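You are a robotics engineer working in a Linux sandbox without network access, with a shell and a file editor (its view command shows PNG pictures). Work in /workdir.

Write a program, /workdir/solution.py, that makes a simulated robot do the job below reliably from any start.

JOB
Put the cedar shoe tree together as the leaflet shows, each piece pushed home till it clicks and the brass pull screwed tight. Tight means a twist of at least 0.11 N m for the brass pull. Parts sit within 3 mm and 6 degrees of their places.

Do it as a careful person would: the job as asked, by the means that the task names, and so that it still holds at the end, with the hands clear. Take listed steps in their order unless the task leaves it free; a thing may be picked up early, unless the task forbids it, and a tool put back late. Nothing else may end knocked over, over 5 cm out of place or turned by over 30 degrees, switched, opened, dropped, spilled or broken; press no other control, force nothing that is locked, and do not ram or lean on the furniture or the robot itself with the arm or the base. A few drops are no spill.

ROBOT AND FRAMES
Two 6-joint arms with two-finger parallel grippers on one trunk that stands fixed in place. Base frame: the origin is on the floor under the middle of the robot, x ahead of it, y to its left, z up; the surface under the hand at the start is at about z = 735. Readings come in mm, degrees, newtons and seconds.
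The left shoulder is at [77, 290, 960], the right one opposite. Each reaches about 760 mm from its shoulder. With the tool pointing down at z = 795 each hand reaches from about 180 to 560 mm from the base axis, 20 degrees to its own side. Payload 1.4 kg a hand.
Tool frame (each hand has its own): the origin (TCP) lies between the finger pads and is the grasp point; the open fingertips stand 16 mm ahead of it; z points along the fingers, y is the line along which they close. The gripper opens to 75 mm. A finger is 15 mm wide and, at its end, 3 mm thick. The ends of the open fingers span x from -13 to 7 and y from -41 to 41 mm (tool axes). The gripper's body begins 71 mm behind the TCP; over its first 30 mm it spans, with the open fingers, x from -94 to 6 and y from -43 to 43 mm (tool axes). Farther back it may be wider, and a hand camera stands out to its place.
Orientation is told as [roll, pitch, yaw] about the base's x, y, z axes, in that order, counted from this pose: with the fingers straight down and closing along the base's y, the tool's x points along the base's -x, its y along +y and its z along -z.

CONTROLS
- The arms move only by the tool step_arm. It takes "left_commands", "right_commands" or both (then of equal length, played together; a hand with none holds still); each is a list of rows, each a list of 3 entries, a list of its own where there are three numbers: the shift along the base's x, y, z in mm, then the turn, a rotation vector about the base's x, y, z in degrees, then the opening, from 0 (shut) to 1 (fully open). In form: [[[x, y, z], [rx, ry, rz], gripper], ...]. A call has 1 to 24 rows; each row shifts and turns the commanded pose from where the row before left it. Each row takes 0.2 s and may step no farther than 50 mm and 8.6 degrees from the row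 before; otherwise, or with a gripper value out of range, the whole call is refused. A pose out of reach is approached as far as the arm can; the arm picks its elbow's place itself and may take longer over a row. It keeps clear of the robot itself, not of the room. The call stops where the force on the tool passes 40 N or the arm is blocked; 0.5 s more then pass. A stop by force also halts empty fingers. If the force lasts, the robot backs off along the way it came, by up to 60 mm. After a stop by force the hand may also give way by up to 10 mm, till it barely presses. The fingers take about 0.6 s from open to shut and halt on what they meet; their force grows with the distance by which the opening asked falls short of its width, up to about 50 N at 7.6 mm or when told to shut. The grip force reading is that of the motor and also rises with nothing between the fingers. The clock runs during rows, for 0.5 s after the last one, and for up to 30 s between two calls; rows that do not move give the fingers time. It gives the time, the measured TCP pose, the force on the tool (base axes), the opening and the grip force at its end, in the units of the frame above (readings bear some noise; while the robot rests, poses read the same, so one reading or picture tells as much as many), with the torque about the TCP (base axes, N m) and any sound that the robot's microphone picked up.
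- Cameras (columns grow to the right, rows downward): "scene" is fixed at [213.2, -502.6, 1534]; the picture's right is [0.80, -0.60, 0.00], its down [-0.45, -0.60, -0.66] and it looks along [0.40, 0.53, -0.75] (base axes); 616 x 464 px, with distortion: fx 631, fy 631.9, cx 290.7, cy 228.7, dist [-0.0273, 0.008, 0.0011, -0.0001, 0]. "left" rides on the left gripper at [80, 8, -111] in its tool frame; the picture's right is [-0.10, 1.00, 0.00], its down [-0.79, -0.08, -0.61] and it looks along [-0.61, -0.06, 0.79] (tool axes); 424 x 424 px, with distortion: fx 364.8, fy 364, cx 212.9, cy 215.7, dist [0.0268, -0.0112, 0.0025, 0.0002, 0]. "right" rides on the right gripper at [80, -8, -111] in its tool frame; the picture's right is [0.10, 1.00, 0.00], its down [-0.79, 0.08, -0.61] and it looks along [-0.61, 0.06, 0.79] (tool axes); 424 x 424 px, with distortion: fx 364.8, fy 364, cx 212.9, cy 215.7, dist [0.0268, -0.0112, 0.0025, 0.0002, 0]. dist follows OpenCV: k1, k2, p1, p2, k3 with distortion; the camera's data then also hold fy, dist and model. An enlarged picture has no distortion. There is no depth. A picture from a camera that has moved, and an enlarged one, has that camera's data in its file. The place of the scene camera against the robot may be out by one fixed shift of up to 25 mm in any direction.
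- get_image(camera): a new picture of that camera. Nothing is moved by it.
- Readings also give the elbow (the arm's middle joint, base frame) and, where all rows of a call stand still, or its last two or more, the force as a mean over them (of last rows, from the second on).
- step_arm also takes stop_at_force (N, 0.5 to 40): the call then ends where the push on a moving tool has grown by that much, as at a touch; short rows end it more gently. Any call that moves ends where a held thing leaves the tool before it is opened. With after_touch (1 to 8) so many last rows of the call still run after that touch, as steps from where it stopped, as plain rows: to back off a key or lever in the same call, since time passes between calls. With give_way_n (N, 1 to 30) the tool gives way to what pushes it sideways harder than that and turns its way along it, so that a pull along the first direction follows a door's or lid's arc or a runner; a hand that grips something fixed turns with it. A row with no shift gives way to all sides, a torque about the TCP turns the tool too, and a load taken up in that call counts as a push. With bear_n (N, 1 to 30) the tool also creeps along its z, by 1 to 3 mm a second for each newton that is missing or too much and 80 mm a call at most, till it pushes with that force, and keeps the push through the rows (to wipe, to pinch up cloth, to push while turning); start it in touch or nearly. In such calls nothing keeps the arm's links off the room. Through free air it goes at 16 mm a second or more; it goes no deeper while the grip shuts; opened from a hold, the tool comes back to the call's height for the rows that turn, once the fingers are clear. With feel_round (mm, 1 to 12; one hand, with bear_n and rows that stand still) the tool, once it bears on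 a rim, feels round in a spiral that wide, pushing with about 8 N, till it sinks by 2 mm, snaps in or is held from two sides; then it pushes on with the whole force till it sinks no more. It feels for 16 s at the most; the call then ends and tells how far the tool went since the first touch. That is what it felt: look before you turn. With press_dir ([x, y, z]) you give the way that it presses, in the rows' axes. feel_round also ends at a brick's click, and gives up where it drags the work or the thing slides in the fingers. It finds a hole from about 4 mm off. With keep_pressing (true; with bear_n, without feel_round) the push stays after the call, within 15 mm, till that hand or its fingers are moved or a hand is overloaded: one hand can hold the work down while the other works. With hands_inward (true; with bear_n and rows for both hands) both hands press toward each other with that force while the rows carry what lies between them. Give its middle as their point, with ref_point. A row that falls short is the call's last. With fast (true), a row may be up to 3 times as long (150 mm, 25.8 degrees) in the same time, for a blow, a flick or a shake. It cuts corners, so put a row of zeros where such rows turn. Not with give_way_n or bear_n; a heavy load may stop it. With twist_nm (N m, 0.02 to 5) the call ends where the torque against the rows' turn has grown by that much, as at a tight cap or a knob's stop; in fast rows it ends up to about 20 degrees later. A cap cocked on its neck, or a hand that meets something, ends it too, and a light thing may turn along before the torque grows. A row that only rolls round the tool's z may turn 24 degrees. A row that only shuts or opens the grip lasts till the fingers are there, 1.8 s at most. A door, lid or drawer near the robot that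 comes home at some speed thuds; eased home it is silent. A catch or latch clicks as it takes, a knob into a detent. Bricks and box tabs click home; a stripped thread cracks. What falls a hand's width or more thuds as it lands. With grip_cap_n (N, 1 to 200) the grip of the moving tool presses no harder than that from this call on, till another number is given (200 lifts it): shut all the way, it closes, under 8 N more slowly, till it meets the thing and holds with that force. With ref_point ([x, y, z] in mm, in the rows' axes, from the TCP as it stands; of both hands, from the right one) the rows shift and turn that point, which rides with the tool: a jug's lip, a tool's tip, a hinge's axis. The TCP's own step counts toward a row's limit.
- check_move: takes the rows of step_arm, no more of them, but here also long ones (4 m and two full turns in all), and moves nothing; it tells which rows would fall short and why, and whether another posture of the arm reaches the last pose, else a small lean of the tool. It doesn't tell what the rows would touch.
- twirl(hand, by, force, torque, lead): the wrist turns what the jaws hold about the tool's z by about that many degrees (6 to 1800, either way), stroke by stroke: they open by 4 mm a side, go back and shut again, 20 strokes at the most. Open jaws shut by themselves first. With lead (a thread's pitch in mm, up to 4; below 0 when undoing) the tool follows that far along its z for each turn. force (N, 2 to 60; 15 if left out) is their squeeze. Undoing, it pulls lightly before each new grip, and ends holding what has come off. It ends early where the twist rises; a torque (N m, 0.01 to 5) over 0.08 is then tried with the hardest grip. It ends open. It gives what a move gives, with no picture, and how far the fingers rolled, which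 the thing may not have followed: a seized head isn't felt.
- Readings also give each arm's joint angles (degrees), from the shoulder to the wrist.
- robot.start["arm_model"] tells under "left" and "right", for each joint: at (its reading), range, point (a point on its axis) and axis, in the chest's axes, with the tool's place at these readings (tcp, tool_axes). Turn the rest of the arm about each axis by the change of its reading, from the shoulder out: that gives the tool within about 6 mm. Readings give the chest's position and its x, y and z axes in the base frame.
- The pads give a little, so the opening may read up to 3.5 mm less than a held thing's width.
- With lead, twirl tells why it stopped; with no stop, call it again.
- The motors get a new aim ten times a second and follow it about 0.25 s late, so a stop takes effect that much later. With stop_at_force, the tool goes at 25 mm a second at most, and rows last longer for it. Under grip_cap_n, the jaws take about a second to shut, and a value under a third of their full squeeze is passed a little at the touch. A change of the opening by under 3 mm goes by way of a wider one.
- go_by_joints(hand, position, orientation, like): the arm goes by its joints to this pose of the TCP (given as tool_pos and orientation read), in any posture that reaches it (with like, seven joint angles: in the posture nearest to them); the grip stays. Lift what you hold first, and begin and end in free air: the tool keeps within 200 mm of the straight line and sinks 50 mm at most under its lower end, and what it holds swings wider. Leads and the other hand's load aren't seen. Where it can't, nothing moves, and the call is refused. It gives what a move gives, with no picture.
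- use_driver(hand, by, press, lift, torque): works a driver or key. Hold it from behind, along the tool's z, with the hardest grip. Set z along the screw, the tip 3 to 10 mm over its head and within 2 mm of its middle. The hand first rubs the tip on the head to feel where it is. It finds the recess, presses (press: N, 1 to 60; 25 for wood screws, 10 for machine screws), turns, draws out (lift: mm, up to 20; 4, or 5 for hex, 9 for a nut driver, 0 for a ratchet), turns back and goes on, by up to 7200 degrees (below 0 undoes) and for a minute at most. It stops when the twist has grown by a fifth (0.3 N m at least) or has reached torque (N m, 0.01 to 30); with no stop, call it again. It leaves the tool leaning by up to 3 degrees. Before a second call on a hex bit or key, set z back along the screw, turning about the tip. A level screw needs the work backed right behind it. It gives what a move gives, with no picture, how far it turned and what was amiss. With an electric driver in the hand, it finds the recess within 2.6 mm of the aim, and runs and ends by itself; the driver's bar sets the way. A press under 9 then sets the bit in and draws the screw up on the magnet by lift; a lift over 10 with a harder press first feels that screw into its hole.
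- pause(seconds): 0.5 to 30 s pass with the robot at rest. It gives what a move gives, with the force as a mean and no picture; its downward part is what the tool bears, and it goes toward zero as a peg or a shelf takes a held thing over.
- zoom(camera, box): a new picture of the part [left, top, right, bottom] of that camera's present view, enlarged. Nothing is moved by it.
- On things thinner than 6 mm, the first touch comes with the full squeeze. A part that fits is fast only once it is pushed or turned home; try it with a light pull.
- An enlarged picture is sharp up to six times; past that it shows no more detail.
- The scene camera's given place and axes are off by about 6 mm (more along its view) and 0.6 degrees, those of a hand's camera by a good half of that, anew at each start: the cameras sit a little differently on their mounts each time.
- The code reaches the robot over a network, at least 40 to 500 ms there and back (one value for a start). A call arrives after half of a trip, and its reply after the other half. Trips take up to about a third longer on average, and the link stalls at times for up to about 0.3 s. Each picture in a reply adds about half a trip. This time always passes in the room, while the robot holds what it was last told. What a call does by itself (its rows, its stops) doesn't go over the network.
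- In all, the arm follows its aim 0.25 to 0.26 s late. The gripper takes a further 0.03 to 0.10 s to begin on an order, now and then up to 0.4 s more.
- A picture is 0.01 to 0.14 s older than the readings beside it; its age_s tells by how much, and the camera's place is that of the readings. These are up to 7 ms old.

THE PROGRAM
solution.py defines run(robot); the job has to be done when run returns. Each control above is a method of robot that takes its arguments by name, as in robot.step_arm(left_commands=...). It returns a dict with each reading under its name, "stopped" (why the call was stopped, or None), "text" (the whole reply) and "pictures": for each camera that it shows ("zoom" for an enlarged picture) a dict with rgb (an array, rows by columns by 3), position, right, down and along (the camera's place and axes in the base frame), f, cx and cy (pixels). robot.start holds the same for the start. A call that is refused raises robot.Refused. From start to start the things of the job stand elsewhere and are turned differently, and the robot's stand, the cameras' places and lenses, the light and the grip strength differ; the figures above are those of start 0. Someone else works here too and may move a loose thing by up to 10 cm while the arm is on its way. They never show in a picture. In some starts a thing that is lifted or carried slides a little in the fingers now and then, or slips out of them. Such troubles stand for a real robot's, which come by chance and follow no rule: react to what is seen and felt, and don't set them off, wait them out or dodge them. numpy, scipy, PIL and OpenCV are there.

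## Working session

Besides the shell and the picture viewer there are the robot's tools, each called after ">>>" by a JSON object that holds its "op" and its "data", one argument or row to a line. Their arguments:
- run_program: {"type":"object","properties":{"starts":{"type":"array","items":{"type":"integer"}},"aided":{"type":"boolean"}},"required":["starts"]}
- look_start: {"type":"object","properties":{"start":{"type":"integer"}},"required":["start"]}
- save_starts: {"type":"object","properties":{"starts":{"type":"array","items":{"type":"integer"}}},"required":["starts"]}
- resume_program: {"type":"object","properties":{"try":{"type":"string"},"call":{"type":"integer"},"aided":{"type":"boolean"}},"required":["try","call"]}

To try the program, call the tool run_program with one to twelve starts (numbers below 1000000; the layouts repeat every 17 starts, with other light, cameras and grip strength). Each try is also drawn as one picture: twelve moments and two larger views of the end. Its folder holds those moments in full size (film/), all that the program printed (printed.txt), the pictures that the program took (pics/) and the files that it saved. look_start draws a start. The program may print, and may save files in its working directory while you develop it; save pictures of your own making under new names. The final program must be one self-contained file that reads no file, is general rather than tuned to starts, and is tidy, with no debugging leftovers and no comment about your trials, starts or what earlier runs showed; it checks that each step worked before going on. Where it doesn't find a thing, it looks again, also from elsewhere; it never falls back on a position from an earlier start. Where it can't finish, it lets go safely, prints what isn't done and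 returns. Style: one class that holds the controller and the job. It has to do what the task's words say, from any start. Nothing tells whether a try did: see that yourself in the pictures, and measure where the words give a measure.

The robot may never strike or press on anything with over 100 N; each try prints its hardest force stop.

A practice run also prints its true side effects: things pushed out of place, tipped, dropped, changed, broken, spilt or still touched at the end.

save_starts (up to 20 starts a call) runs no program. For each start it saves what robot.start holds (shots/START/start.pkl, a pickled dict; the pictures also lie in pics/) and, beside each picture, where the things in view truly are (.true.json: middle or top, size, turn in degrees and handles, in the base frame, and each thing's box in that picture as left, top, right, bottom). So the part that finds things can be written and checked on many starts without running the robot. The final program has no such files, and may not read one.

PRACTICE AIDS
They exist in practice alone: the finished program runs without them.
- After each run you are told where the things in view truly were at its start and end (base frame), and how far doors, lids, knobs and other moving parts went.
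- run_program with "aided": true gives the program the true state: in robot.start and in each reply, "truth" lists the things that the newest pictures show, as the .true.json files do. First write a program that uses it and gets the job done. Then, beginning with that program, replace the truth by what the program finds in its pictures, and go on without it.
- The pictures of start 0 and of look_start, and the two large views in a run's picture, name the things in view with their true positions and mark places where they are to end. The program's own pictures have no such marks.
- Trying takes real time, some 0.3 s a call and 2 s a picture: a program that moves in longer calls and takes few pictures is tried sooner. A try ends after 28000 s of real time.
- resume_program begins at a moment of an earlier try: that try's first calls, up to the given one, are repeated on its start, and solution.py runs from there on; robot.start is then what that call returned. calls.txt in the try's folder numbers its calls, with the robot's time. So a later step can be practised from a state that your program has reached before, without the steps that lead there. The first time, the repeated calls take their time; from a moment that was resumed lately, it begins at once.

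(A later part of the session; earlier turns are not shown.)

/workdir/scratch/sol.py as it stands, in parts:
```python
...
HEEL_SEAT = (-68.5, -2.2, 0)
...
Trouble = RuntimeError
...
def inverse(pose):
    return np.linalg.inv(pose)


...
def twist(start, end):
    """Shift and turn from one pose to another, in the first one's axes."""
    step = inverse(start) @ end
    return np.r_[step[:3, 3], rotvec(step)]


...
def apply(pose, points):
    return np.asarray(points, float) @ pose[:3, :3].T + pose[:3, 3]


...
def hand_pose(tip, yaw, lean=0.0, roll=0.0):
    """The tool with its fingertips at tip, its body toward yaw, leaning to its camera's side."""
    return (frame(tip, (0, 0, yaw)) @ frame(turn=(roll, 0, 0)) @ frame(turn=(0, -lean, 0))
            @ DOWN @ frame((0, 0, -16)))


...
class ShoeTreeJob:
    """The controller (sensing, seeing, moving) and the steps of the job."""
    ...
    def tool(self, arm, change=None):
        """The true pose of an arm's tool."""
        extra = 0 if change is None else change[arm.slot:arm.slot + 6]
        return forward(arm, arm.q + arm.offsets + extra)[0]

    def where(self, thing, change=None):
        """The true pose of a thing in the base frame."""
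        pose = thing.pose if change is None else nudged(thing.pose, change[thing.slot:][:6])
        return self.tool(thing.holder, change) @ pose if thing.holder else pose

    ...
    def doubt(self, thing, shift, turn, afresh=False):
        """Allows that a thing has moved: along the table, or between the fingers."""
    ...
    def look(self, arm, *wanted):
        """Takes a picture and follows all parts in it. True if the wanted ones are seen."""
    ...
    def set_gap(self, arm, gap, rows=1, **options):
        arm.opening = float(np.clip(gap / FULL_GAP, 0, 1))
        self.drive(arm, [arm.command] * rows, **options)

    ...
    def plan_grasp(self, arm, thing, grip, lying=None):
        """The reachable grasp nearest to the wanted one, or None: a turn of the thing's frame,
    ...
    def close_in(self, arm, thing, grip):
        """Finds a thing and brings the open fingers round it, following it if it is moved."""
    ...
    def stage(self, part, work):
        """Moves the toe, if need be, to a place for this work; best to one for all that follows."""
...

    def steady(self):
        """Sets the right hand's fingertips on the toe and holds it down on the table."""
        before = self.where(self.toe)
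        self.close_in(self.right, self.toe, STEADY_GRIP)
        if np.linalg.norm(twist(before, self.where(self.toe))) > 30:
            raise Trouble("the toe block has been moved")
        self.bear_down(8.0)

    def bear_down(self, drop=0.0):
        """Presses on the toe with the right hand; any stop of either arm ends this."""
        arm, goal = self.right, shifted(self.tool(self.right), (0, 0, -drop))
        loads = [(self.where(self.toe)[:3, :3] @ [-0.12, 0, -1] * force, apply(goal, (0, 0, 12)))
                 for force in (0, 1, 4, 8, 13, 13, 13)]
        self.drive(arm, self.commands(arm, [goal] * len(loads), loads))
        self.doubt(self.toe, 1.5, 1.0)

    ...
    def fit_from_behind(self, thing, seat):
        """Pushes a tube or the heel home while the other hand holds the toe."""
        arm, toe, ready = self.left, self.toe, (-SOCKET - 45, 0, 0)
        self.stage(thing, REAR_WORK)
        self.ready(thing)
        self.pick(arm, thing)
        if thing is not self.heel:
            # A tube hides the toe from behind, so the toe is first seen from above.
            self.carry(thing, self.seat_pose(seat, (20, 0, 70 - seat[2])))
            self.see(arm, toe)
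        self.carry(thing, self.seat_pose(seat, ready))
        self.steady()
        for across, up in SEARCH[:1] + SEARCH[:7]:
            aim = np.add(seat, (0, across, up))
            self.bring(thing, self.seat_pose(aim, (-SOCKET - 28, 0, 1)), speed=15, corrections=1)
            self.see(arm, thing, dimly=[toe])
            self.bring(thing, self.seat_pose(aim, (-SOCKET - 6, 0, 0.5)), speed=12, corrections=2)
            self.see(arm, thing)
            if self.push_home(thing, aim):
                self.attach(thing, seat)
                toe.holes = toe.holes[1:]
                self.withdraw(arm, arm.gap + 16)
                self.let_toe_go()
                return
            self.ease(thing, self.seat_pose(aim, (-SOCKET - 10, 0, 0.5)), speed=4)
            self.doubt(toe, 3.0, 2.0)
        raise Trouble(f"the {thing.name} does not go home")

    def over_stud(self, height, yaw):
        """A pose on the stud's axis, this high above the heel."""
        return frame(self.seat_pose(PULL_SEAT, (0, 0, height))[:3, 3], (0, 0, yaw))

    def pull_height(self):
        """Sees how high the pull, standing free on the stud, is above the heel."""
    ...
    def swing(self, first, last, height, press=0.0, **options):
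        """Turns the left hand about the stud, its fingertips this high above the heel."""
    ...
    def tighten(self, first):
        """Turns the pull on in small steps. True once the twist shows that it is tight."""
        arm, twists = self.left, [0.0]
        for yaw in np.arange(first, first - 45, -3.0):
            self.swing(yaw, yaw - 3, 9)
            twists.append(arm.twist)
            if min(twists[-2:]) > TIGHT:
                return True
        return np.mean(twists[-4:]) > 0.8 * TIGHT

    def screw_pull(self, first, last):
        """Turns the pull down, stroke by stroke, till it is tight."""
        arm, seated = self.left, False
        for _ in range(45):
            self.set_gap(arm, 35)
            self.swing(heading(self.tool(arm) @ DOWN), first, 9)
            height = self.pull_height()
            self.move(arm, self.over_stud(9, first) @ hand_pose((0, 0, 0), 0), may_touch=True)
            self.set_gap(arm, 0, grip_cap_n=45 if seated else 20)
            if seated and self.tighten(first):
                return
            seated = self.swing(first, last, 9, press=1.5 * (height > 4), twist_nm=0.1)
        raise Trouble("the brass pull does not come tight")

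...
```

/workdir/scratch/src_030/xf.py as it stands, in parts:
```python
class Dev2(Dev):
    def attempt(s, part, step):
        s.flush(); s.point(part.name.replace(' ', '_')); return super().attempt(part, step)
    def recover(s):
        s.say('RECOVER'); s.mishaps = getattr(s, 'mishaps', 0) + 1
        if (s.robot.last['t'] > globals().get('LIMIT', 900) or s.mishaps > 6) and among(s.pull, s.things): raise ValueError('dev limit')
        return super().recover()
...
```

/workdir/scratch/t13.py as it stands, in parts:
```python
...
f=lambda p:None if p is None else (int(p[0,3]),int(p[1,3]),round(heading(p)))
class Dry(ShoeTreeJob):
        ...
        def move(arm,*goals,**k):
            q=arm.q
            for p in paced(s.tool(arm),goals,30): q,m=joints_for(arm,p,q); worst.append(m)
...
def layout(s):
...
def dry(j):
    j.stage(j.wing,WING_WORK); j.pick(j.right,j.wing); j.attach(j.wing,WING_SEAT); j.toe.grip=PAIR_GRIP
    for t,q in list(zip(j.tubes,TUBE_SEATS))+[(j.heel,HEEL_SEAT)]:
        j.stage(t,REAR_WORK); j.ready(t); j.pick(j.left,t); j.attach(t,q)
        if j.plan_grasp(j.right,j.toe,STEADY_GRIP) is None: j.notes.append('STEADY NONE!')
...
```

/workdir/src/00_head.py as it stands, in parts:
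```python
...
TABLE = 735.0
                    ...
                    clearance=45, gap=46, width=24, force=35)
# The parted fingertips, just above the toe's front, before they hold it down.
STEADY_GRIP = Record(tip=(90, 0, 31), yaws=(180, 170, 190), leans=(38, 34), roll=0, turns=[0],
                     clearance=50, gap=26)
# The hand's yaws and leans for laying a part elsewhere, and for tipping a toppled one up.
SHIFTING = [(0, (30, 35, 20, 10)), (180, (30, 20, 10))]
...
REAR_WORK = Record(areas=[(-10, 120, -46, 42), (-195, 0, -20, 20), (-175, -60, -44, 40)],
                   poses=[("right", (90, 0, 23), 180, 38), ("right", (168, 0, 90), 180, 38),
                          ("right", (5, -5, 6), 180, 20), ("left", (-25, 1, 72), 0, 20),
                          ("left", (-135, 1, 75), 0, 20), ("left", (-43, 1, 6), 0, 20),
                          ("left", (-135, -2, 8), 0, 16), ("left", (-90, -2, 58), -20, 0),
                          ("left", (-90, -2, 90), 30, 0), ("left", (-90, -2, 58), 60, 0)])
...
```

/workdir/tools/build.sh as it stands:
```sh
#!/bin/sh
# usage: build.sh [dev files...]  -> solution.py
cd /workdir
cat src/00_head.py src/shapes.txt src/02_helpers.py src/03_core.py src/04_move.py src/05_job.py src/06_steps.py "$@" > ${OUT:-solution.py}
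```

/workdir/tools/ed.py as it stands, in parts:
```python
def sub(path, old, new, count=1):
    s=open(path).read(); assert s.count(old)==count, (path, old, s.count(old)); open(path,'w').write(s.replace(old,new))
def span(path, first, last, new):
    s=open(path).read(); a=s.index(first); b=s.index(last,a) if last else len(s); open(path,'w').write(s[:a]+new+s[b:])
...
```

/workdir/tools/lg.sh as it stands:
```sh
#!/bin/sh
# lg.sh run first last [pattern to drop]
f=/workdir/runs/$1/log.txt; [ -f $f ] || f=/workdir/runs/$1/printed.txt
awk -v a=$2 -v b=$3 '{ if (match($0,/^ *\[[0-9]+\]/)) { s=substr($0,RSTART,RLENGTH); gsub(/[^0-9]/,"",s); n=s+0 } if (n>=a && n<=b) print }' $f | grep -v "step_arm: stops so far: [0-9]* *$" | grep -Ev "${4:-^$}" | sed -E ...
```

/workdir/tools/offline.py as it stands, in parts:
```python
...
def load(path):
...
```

```bash
cd /workdir && cat > scratch/t64.py <<'E'
import sys,glob; sys.path.insert(0,'tools')
from offline import *
d=sys.argv[1]
L=pickle.load(open(d+'/log.pkl','rb')); n0=1; press=False
for i,(n,kw,r) in enumerate(L,n0):
    if 'right_force' in r:
        p=r['right_force'][2]>5 and 24<r['right_finger_gap']<30
        if p!=press or (p and 'right_commands' in kw): print(i,r['t'],r['right_tool_pos'],r['right_force'],np.sum([x[0] for x in kw.get('right_commands',[[[0,0,0]]])],0))
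        press=p
    elif press and os.path.exists(f'{d}/v{i:03d}.pkl'):
        b,_=pickle.load(open(f'{d}/v{i:03d}.pkl','rb')); job=ShoeTreeJob.__new__(ShoeTreeJob); job.__dict__.update(pickle.loads(b))
        if job.toe.pose is not None: print('   ',i,apply(inverse(job.toe.pose)@job.tool(job.right),(0,0,16)))
E
python3 scratch/t64.py runs/030_start39; grep -n "CHECKPOINT\|Trouble" runs/030_start39/log.txt
```

```text
107 182.7 [316.9, 71.4, 772.1] [-0.3, -2.0, 12.7] [-29.9 -45.2 -56.1]
    109 [90.7 -0.7 24.1]
    113 [90.1 -0.2 24.1]
    124 [90.1 -0.2 24. ]
    126 [90.3 -0.8 24. ]
    137 [90.3 -0.7 24. ]
    141 [89.1 -0.7 24. ]
    150 [89.1 -0.7 24. ]
    152 [89.3 -1.3 24. ]
167 259.8 [316.5, 71.2, 815.5] [-0.7, -0.2, -1.4] [29.7 42.  92.8]
192 299.9 [315.3, 72.1, 771.8] [0.0, -1.6, 12.9] [-31.1 -42.  -50. ]
    195 [90.8 -2.4 23.7]
    198 [90.5 -2.2 23.7]
214 330.2 [315.0, 71.5, 814.6] [-0.3, 0.6, -1.0] [28.7 43.1 92.3]
234 366.4 [315.9, 72.4, 771.5] [-0.5, -1.5, 12.4] [-29.8 -43.8 -51.6]
    237 [90.8 -1.7 23.2]
    240 [90.7 -2.1 23.1]
254 394.6 [316.4, 73.4, 815.1] [0.6, 0.5, -1.7] [29.4 42.4 93.5]
293 471.3 [316.7, 71.3, 770.7] [0.2, -3.4, 17.1] [-29.5 -43.6 -51.3]
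    295 [91.8 -1.9 22.7]
    298 [91.8 -1.8 22.7]
    303 [91.6 -2.  22.6]
    307 [91.4 -1.8 22.3]
    314 [91.6 -2.2 22.1]
    320 [91.7 -2.2 22.1]
    326 [91.7 -2.2 21.9]
    332 [91.8 -2.2 21.7]
    338 [92.  -2.5 21.6]
    344 [92.2 -2.5 21.5]
    350 [92.3 -2.7 21.3]
    356 [92.7 -2.6 21.2]
    362 [93.3 -2.4 20.9]
    368 [93.7 -2.5 20.7]
    374 [94.  -2.6 20.6]
377 696.2 [322.9, 76.9, 773.6] [-0.1, 0.5, -0.4] [0 0 0]
378 698.2 [321.4, 72.0, 768.6] [0.5, 0.2, 13.5] [-30.6 -43.7 -46.1]
    381 [93.7  0.1 20.4]
    394 [110.  -12.5   3.6]
395 722.3 [306.5, 50.2, 791.9] [0.8, 0.9, -0.8] [20.5 24.1 73.5]
21:[5] CHECKPOINT side_wing t 12.8
128:[83] CHECKPOINT first_tube t 142.5
233:[168] CHECKPOINT second_tube t 265.0
291:[215] CHECKPOINT heel_block t 335.4
336:[255] CHECKPOINT brass_pull t 399.8
517:[399] CHECKPOINT end t 732.3
```

```bash
cd /workdir && W=170 tools/lg.sh 030_start39 375 400; python3 - <<'E'
import pickle,numpy as np
L=pickle.load(open('runs/030_start39/log.pkl','rb'))
for i,(n,kw,r) in enumerate(L,1):
    if 376<=i<=396 and 'right_force' in r:
        print(i,[k for k in kw if 'comm' in k], r['right_tool_pos'], r['right_force'], r['left_tool_pos'], r['left_orientation'], r['left_ft_torque'][2])
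    elif 376<=i<=399: print(i,[(t['name'],t['centre'],t['yaw']) for t in r.get('truth') or [] if 'toe' in t['name'] or 'heel' in t['name']])
E
```

```text
[375] move left to [308.2 266.1 810.] miss [0.9 -0.4 -0.5 0.3 -0.1 -0.2]
[376] gap left 0 -> 23.6 force 16.2
 [377] step_arm: stopped in row 17 (left hand): the torque grew by the amount asked
[378] swing 50 -120 h 9.0 -> -69 twist -0.01 stopped in row 17 (left hand): the torque grew by the amount asked
[379] gap left 35 -> 34.8 force 0.1
[380] swing -69 50 h 9.0 -> 50 twist -0.02 
[381] track left toe block: True q=[0.85, 0.85] shown=0.41 n=257 [-0.8 2.6 0.2 0.1 -0. 0.4] vs truth [0.1 -0.8 0.] 
[381] track left brass pull: True q=[0.98] shown=0.90 n=64 [0.2 -0.3 -1. -0. 0. -0.] 
[381] pull height 0.7
[382] move left to [309.1 266.6 810.] miss [-0.1 -0.7 0.4 -0.1 0.1 0.1]
[383] gap left 0 -> 23.6 force 42.3
[384] swing 50 47 h 9.0 -> 48 twist 0.14 
[385] swing 47 44 h 9.0 -> 46 twist 0.19 
[386] swing 44 41 h 9.0 -> 43 twist 0.18 
[387] swing 41 38 h 9.0 -> 40 twist 0.25 
[388] swing 38 35 h 9.0 -> 36 twist 0.09 
[389] swing 35 32 h 9.0 -> 35 twist 0.33 
[390] swing 32 29 h 9.0 -> 32 twist 0.39 
[391] gap left 40 -> 40.4 force 0.1
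[392] move left to [314.1 267.1 870.9] miss [0.4 1.1 -0. 0.1 0. 0.1]
[393] move left to [292.2 255.8 905.5] miss [0.9 0.1 -1.1 -0. -0.1 0.1]
[394] track left toe block: True q=[0.42, 0.98] shown=0.57 n=297 [0. -4.1 5.1 0.2 -0.2 -8.5] vs truth [-2.6 -2.6 0.] 
[394] track left brass pull: True q=[0.99] shown=0.89 n=59 [6.5 0.5 -0.5 0.1 -0.1 -0.3] 
[394] pull height 0.3
[395] move right to [311.6 56.9 796.8] miss [-4.7 -5.9 -5.2 -1.6 0.9 0.2]
[397] move right to [311.6 56.9 796.8] miss [1.5 -0.4 0.8 -0. -0.2 -0.4]
[398] move right to [283.6 -390. 940.9] miss [1.1 -0.1 -0.5 -0.4 0.3 -0.]
[398] RECOVER
[399] move left to [283.6 390. 940.9] miss [0.2 1.2 -0.1 -0.1 0.3 0.1]
The shoe tree is put together.
[399] CHECKPOINT end t 732.3
376 ['left_commands'] [319.0, 71.3, 768.7] [0.5, 0.3, 11.9] [305.5, 270.1, 807.7] [0.0, -0.6, 47.6] 0.04
377 ['left_commands'] [322.9, 76.9, 773.6] [-0.1, 0.5, -0.4] [310.6, 268.4, 807.1] [0.4, -0.5, -71.5] -0.08
378 ['right_commands'] [321.4, 72.0, 768.6] [0.5, 0.2, 13.5] [310.5, 268.5, 807.1] [0.4, -0.5, -71.5] -0.01
379 ['left_commands'] [321.4, 72.0, 768.6] [0.7, -0.5, 13.1] [310.4, 268.7, 807.1] [0.4, -0.4, -71.5] 0.02
380 ['left_commands'] [321.4, 71.9, 768.5] [-0.3, -1.7, 15.1] [305.7, 270.6, 808.8] [-0.2, -0.4, 48.0] -0.02
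381 [('cedar toe block', [333.0, 120.0, 761.0], -93.0), ('cedar heel block', [309.0, 278.0, 760.0], -157.0)]
382 ['left_commands'] [321.3, 71.9, 768.5] [0.0, -2.3, 12.7] [307.3, 270.1, 808.8] [-0.2, -0.4, 48.2] 0.05
383 ['left_commands'] [321.3, 71.8, 768.5] [1.0, 0.0, 13.1] [307.7, 270.3, 808.6] [-0.2, -0.3, 48.2] -0.01
384 ['left_commands'] [321.1, 71.8, 768.4] [1.3, 0.4, 11.1] [309.6, 270.6, 808.3] [-0.3, -0.4, 46.1] 0.14
385 ['left_commands'] [321.1, 71.7, 768.3] [0.6, 0.2, 11.8] [309.1, 270.7, 808.5] [-0.3, -0.5, 43.7] 0.19
386 ['left_commands'] [321.1, 71.6, 768.2] [0.1, -0.4, 11.2] [310.1, 270.5, 808.3] [-0.3, -0.6, 40.7] 0.18
387 ['left_commands'] [321.0, 71.5, 768.1] [-0.4, -1.2, 11.6] [310.3, 270.8, 808.4] [-0.3, -0.6, 38.2] 0.25
388 ['left_commands'] [311.3, 56.1, 752.0] [-2.2, -3.5, 12.5] [312.5, 272.1, 808.7] [-0.4, -1.0, 34.5] 0.09
389 ['left_commands'] [311.2, 56.2, 752.3] [0.7, -1.2, 11.5] [312.0, 271.2, 808.6] [-0.4, -1.1, 32.7] 0.33
390 ['left_commands'] [311.1, 56.2, 752.4] [0.6, -0.9, 10.5] [317.7, 272.1, 809.1] [-0.9, -1.9, 30.1] 0.39
391 ['left_commands'] [311.2, 56.2, 752.4] [0.4, -0.2, 9.7] [314.0, 271.7, 809.3] [-0.6, -1.4, 27.8] 0.04
392 ['left_commands'] [311.2, 56.2, 752.4] [0.5, 0.0, 9.0] [313.7, 272.9, 868.8] [-0.5, -1.4, 27.9] 0.02
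393 ['left_commands'] [311.2, 56.2, 752.3] [1.5, 0.1, 9.1] [292.7, 260.4, 902.1] [-0.6, -1.5, 28.0] -0.02
394 [('cedar toe block', [323.0, 121.0, 761.0], -10.0), ('cedar heel block', [322.0, 281.0, 760.0], 177.0)]
395 ['right_commands'] [306.5, 50.2, 791.9] [0.8, 0.9, -0.8] [292.8, 260.4, 902.3] [-0.6, -1.5, 28.0] -0.03
396 ['right_commands'] [306.6, 50.1, 792.0] [0.6, 0.3, -0.5] [292.8, 260.4, 902.3] [-0.6, -1.5, 28.0] -0.02
397 [('cedar toe block', [323.0, 121.0, 761.0], -10.0), ('cedar heel block', [322.0, 281.0, 760.0], 177.0)]
398 [('cedar toe block', [323.0, 121.0, 761.0], -10.0), ('cedar heel block', [322.0, 281.0, 760.0], 177.0)]
399 [('cedar toe block', [323.0, 121.0, 761.0], -10.0), ('cedar heel block', [322.0, 281.0, 760.0], 177.0)]
```

```bash
cd /workdir && python3 - <<'E'
import sys; sys.path.insert(0,'tools')
from ed import *
sub(H,'''# The parted fingertips, just above the toe's front, before they hold it down.
STEADY_GRIP = Record(tip=(90, 0, 31), yaws=(180, 170, 190), leans=(38, 34), roll=0, turns=[0],
                     clearance=50, gap=26)
''','''# The parted fingertips, just above the toe's front, before they hold it down. For the long work
# of screwing they are set farther from its nose, since it creeps out from under them.
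STEADY_GRIP, LASTING_GRIP = (Record(tip=tip, yaws=(180, 170, 190), leans=(38, 34), roll=0, turns=[0],
                                    clearance=50, gap=26) for tip in [(90, 0, 31), (78, 0, 35)])
''')
span(S,'    def steady(self):','    def bear_down','''    def steady(self, grip):
        """Sets the right hand's fingertips on the toe and holds it down on the table."""
        before = self.where(self.toe)
        self.close_in(self.right, self.toe, grip)
        if np.linalg.norm(twist(before, self.where(self.toe))) > 30:
            raise Trouble("the toe block has been moved")
        self.bear_down(8.0)
        self.check_hold()

    def check_hold(self):
        if apply(self.tool(self.right), (0, 0, 16))[2] < TABLE + 13:
            self.doubt(self.toe, 8.0, 8.0)
            raise Trouble("the right hand has slid off the toe block")

''')
sub(S,'''        self.steady()
        for across, up''','''        self.steady(STEADY_GRIP)
        for across, up''')
sub(S,'self.steady()','self.steady(LASTING_GRIP)',2)
sub(S,'''            self.swing(yaw, yaw - 3, 9)
''','''            self.swing(yaw, yaw - 3, 9)
            self.check_hold()
''')
sub(S,'''            height = self.pull_height()
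            self.move(arm, self.over_stud(9, first) @ hand_pose((0, 0, 0), 0), may_touch=True)
            self.set_gap(arm, 0, grip_cap_n=45 if seated else 20)
            if seated and self.tighten(first):
                return
            seated = self.swing(first, last, 9, press=1.5 * (height > 4), twist_nm=0.1)
''','''            self.check_hold()
            press = 1.5 * (self.pull_height() > 4)
            self.move(arm, self.over_stud(9, first) @ hand_pose((0, 0, 0), 0), may_touch=True)
            self.set_gap(arm, 0, grip_cap_n=45 if seated else 20)
            if seated and self.tighten(first):
                return
            seated = not seated and self.swing(first, last, 9, press, twist_nm=0.1)
''')
E
sed -i 's/^STEADY_GRIP, LASTING_GRIP = (Record(tip=tip, yaws=(180, 170, 190), leans=(38, 34), roll=0, turns=\[0\],$/STEADY_GRIP, LASTING_GRIP = (\n    Record(tip=tip, yaws=(180, 170, 190), leans=(38, 34), roll=0, turns=[0], clearance=50, gap=26)/; s/^ *clearance=50, gap=26) for tip in \[(90, 0, 31), (78, 0, 35)\])$/    for tip in [(90, 0, 31), (78, 0, 35)])/' src/00_head.py
grep -n -A4 "^# The parted" src/00_head.py
cat > scratch/t65.py <<'E'
import sys; sys.path.insert(0,'scratch')
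from t13 import *
for s in range(17):
    j=layout(s); dry(j); j.stage(j.pull,REAR_WORK); g=j.plan_grasp(j.right,j.toe,LASTING_GRIP); print(s,f(j.toe.pose),g and round(g.cost,1),end=' | ')
E
python3 scratch/t65.py
```

```text
81:# The parted fingertips, just above the toe's front, before they hold it down. For the long work
82-# of screwing they are set farther from its nose, since it creeps out from under them.
83-STEADY_GRIP, LASTING_GRIP = (
84-    Record(tip=tip, yaws=(180, 170, 190), leans=(38, 34), roll=0, turns=[0], clearance=50, gap=26)
85-    for tip in [(90, 0, 31), (78, 0, 35)])
0 (296, -80, -90) 0.0 | 1 (328, 180, -90) 0.0 | 2 (328, -80, -90) 0.0 | 3 (304, -100, -90) 0.0 | 4 (328, -80, -90) 0.0 | 5 (304, 180, -90) 0.0 | 6 (320, -140, -98) 0.0 | 7 (312, -100, -90) 0.0 | 8 (328, -80, -90) 0.0 | 9 (304, 40, -90) 0.0 | 10 (328, 160, -90) 0.0 | 11 (328, -80, -90) 0.0 | 12 (312, -80, -90) 0.0 | 13 (328, -80, -90) 0.0 | 14 (296, -80, -90) 0.0 | 15 (328, 180, -90) 0.0 | 16 (320, 160, -90) 0.0 | 
```

```bash
cd /workdir && cat > src/xr.py <<'E'
RESUME='/workdir/scratch/cp_029_start35.pkl'; LIMIT=1400
def experiment(j):
    j.__class__ = Dev2; j.mishaps = 0
    j.look(j.left, j.heel); j.attempt(j.heel, partial(j.fit_from_behind, j.heel, HEEL_SEAT)) and j.attempt(j.pull, j.fit_pull); j.recover()
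E
tools/build.sh src/dev.py src/xf.py src/xr.py
```

```text
(no output)
```

>>> {"op": "resume_program", "data": {
  "try": "029_start35",
  "call": 232,
  "aided": true
}}

```text
start 35: the program ran to its end; ended at 899 s after 221 calls; force stops 0; side effects: none; picture: runs/033_start35/film.png
truly, at the start (base frame, mm): cedar toe block middle [549.0, -149.0, 761.0], turned -168.0 degrees; cedar side wing middle [458.0, -49.0, 759.0], turned -23.0 degrees; brass tube middle [347.0, -9.0, 753.0], turned 175.0 degrees; brass tube middle [387.0, -12.0, 753.0], turned 175.0 degrees; cedar heel block middle [467.0, 130.0, 760.0], turned -11.0 degrees; brass pull middle [566.0, -312.0, 749.0], turned -77.0 degrees; pivot pin middle [430.0, 228.0, 759.0], turned 180.0 degrees; tube rest middle [367.0, -11.0, 744.0], turned -95.0 degrees; last pin middle [430.0, 280.0, 773.0], turned 180.0 degrees; pin block middle [430.0, 280.0, 749.0], turned -90.0 degrees; knurled nut middle [505.0, 275.0, 744.0], turned 180.0 degrees; height ring middle [505.0, 335.0, 741.0], turned 180.0 degrees; tie bar middle [567.0, 275.0, 740.0], turned -88.0 degrees
truly, at the end (base frame, mm): cedar toe block middle [342.0, 124.0, 761.0], turned -6.0 degrees; cedar side wing middle [301.0, 133.0, 759.0], turned 35.0 degrees; brass tube middle [336.0, 219.0, 771.0], turned 177.0 degrees; brass tube middle [336.0, 219.0, 749.0], turned 177.0 degrees; cedar heel block middle [335.0, 284.0, 760.0], turned 179.0 degrees; brass pull middle [335.0, 277.0, 800.0], turned -29.0 degrees; pivot pin middle [430.0, 332.0, 759.0], turned 180.0 degrees; last pin middle [430.0, 280.0, 773.0], turned 180.0 degrees; pin block middle [430.0, 280.0, 749.0], turned -90.0 degrees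; pivot pin middle [430.0, 228.0, 759.0], turned 180.0 degrees; height ring middle [505.0, 335.0, 741.0], turned 180.0 degrees; knurled nut middle [505.0, 275.0, 744.0], turned 180.0 degrees; tie bar middle [567.0, 275.0, 740.0], turned -88.0 degrees; tube rest middle [373.0, -11.0, 744.0], turned -95.0 degrees
[453] CHECKPOINT end t 899.2
```

```bash
cd /workdir; W=150 tools/lg.sh 033_start35 232 460 "move (left|right) to|track .*True|track right .* None|gap left 35|swing -120|swing 50 -120 h 9.0 -> -120|gap left 0" | cut -c1-130; python3 - <<'E'
import pickle,numpy as np
L=pickle.load(open('runs/033_start35/log.pkl','rb'))
for i,(n,kw,r) in enumerate(L,233):
    if 'right_force' in r and r['right_force'][2]>5 and i>330 and (i%12==0 or i>428 or 'right_commands' in kw):
        print(i,[k[0] for k in kw if 'comm' in k], r['right_tool_pos'], r['right_force'], r['left_ft_torque'][2])
E
```

```text
[233] detect left heel block: True (array([538.5, 105.8, 765.8]), -17) vs truth [-7.8 10.2 -2.5] 
[233] CHECKPOINT heel_block t 406.6
[233] PICK left heel block
[243] PUT heel block [456. 80. 743.7] -108
[252] gap left 74.0 -> 74.0 force 0.1
[255] PICK left heel block
[286] thrust 4.0 0.0 -> [-23.1 1. 1.5 0.4 -0. 0.2] F [0.3, 0.9, -0.5]
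[287] thrust 4.0 0.0 -> [-19.6 2.3 1.6 0.4 -0.1 0.1] F [0.1, 0.4, -0.3]
[288] thrust 4.0 0.0 -> [-17.8 1.1 0.2 0.3 0.4 0.3] F [-1.5, 1.1, 1.9]
[289] thrust 4.0 0.0 -> [-15. -0.2 0.4 0. 0.2 -0.2] F [-0.3, -0.1, -0.2]
[290] thrust 4.0 0.0 -> [-12.2 -0.7 0.3 -0.1 0.1 -0.3] F [-0.3, 1.1, 0.5]
[291] thrust 4.0 0.0 -> [-8.9 -0.5 0.5 0.1 0.2 0.1] F [0.9, 0.0, -1.3]
[292] thrust 4.0 0.0 -> [-5.7 -0.5 0.5 0. 0.2 0.1] F [0.1, 0.1, -0.5]
[293] thrust 4.0 0.0 -> [-2. -0.3 0.7 0.1 0.1 0.] F [0.7, 1.0, -0.4]
[294] thrust 4.0 0.0 -> [-1. 0. 0.3 0.1 0.7 0.4] F [0.0, 3.0, -0.2]
[295] thrust 4.0 1.5 -> [-0.4 0.3 0.5 0.1 0.6 0.2] F [-0.4, 2.7, -0.1]
 [296] step_arm: heard: snap 
[296] thrust 4.0 3.0 -> [1.1 0.1 0.2 0.1 0.3 -0.4] F [0.0, 3.1, 1.9]
[297] thrust 0.0 6.0 -> [1.6 -0. 0.7 0.2 -0.3 -0.3] F [1.6, 3.0, -1.0]
[298] thrust 0.0 0.0 -> [-0.2 -1. 0.7 -0.2 0.4 -0.3] F [0.0, 0.6, -1.3]
[299] gap left 66.8 -> 66.8 force 0.0
[303] CHECKPOINT brass_pull t 527.9
[303] PICK right brass pull
[313] gap right 0 -> 23.5 force 33.0
[314] PUT brass pull [424. 100. 735.] -10
[321] gap right 39.5 -> 39.5 force 0.0
[324] PICK left brass pull
[355] swing 50 -120 h 11.0 -> -120 twist 0.07 
[358] pull height 6.2
[364] pull height 5.7
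[370] pull height 5.2
[376] pull height 4.6
[383] pull height 4.2
[389] pull height 3.8
[395] pull height 3.3
[401] pull height 2.8
[405] swing 50 -120 h 9.0 -> -119 twist 0.02 
[408] pull height 2.4
[414] pull height 1.9
[421] pull height 1.4
[427] pull height 0.9
 [430] step_arm: stopped in row 16 (left hand): the torque grew by the amount asked
[431] swing 50 -120 h 9.0 -> -63 twist -0.01 stopped in row 16 (left hand): the torque grew by the amount asked
[433] swing -63 50 h 9.0 -> 50 twist -0.02 
[434] pull height 0.6
[438] swing 50 47 h 9.0 -> 48 twist 0.16 
[439] swing 47 44 h 9.0 -> 46 twist 0.2 
[440] swing 44 41 h 9.0 -> 42 twist 0.23 
[441] swing 41 38 h 9.0 -> 40 twist 0.19 
[442] swing 38 35 h 9.0 -> 37 twist 0.23 
[443] swing 35 32 h 9.0 -> 34 twist 0.27 
[444] swing 32 29 h 9.0 -> 32 twist 0.37 
[445] gap left 40 -> 40.5 force 0.1
[448] pull height 0.2
[452] RECOVER
[453] CHECKPOINT end t 899.2
346 ['r'] [326.3, 85.6, 774.1] [-0.3, -0.8, 12.1] -0.03
348 ['l'] [326.3, 85.6, 774.1] [-1.1, -0.4, 13.2] -0.02
360 ['l'] [326.3, 85.9, 773.9] [-0.3, -0.8, 13.1] 0.02
372 ['l'] [326.4, 86.0, 773.7] [0.5, 0.4, 11.7] -0.03
384 ['l'] [326.4, 86.3, 773.6] [-1.0, -1.4, 13.0] 0.0
396 ['l'] [326.4, 86.5, 773.4] [0.0, -1.2, 12.3] 0.0
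420 ['l'] [326.5, 87.0, 773.1] [0.5, -0.8, 11.5] -0.05
429 ['l'] [326.4, 87.2, 773.1] [0.0, -0.9, 11.5] -0.02
431 ['r'] [329.8, 87.3, 773.0] [-0.4, -0.8, 13.5] -0.01
432 ['l'] [329.8, 87.4, 773.0] [0.2, -1.8, 12.1] -0.01
433 ['l'] [329.8, 87.4, 772.9] [-1.0, -1.8, 13.5] -0.02
435 ['l'] [329.8, 87.4, 772.9] [-1.1, -2.1, 13.3] -0.02
436 ['l'] [329.8, 87.4, 772.9] [-0.4, -1.0, 12.4] -0.01
437 ['l'] [329.8, 87.5, 772.9] [0.5, -1.1, 11.6] -0.02
438 ['l'] [329.8, 87.5, 772.9] [-0.4, -1.8, 12.7] 0.16
439 ['l'] [329.7, 87.6, 772.9] [0.0, -0.7, 12.8] 0.2
440 ['l'] [329.8, 87.6, 772.9] [0.1, -1.3, 13.2] 0.23
441 ['l'] [329.8, 87.6, 772.9] [-0.9, -0.9, 12.6] 0.19
442 ['l'] [329.8, 87.6, 772.8] [-0.1, -0.4, 11.6] 0.23
443 ['l'] [329.8, 87.6, 772.8] [-0.1, -1.3, 11.5] 0.27
444 ['l'] [329.9, 87.5, 772.8] [-0.1, -1.1, 12.1] 0.37
445 ['l'] [329.9, 87.3, 772.4] [0.7, -0.6, 12.1] 0.04
446 ['l'] [330.0, 87.3, 772.4] [0.2, -0.8, 11.8] 0.0
447 ['l'] [330.0, 87.3, 772.3] [-0.7, -1.1, 12.1] -0.02
```

View /workdir/runs/033_start35/film.png

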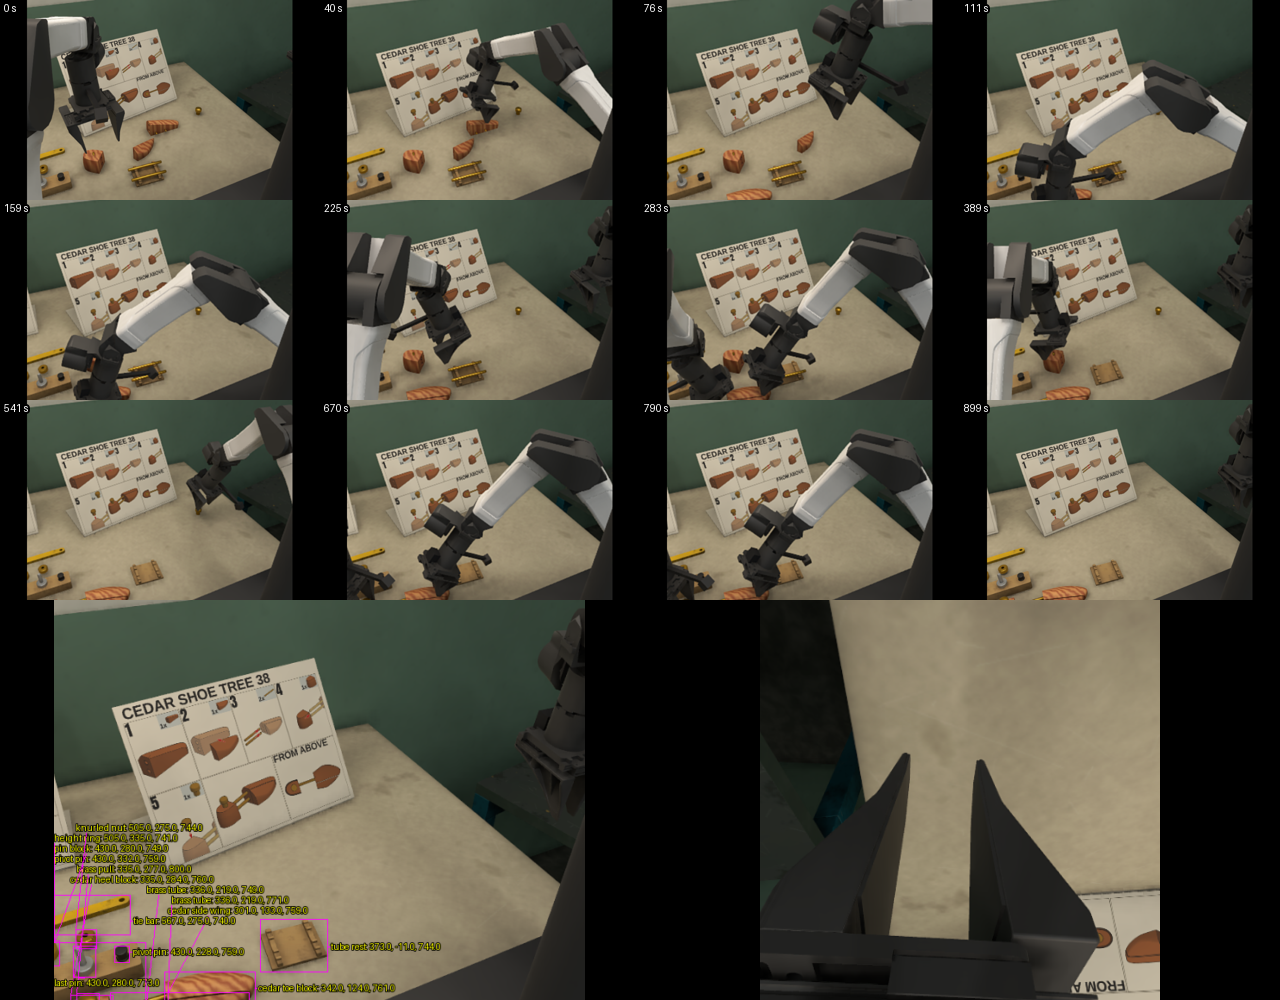

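```bash
cd /workdir && tools/build.sh && awk 'length>100' solution.py | wc -l && python3 -c "import ast;ast.parse(open('solution.py').read())" && wc -l solution.py && python3 -m pyflakes solution.py 2>&1 | head; rm -rf scratch/src_034; cp -r src scratch/src_034
```

```text
0
1630 solution.py
python3.13: No module named pyflakes
```

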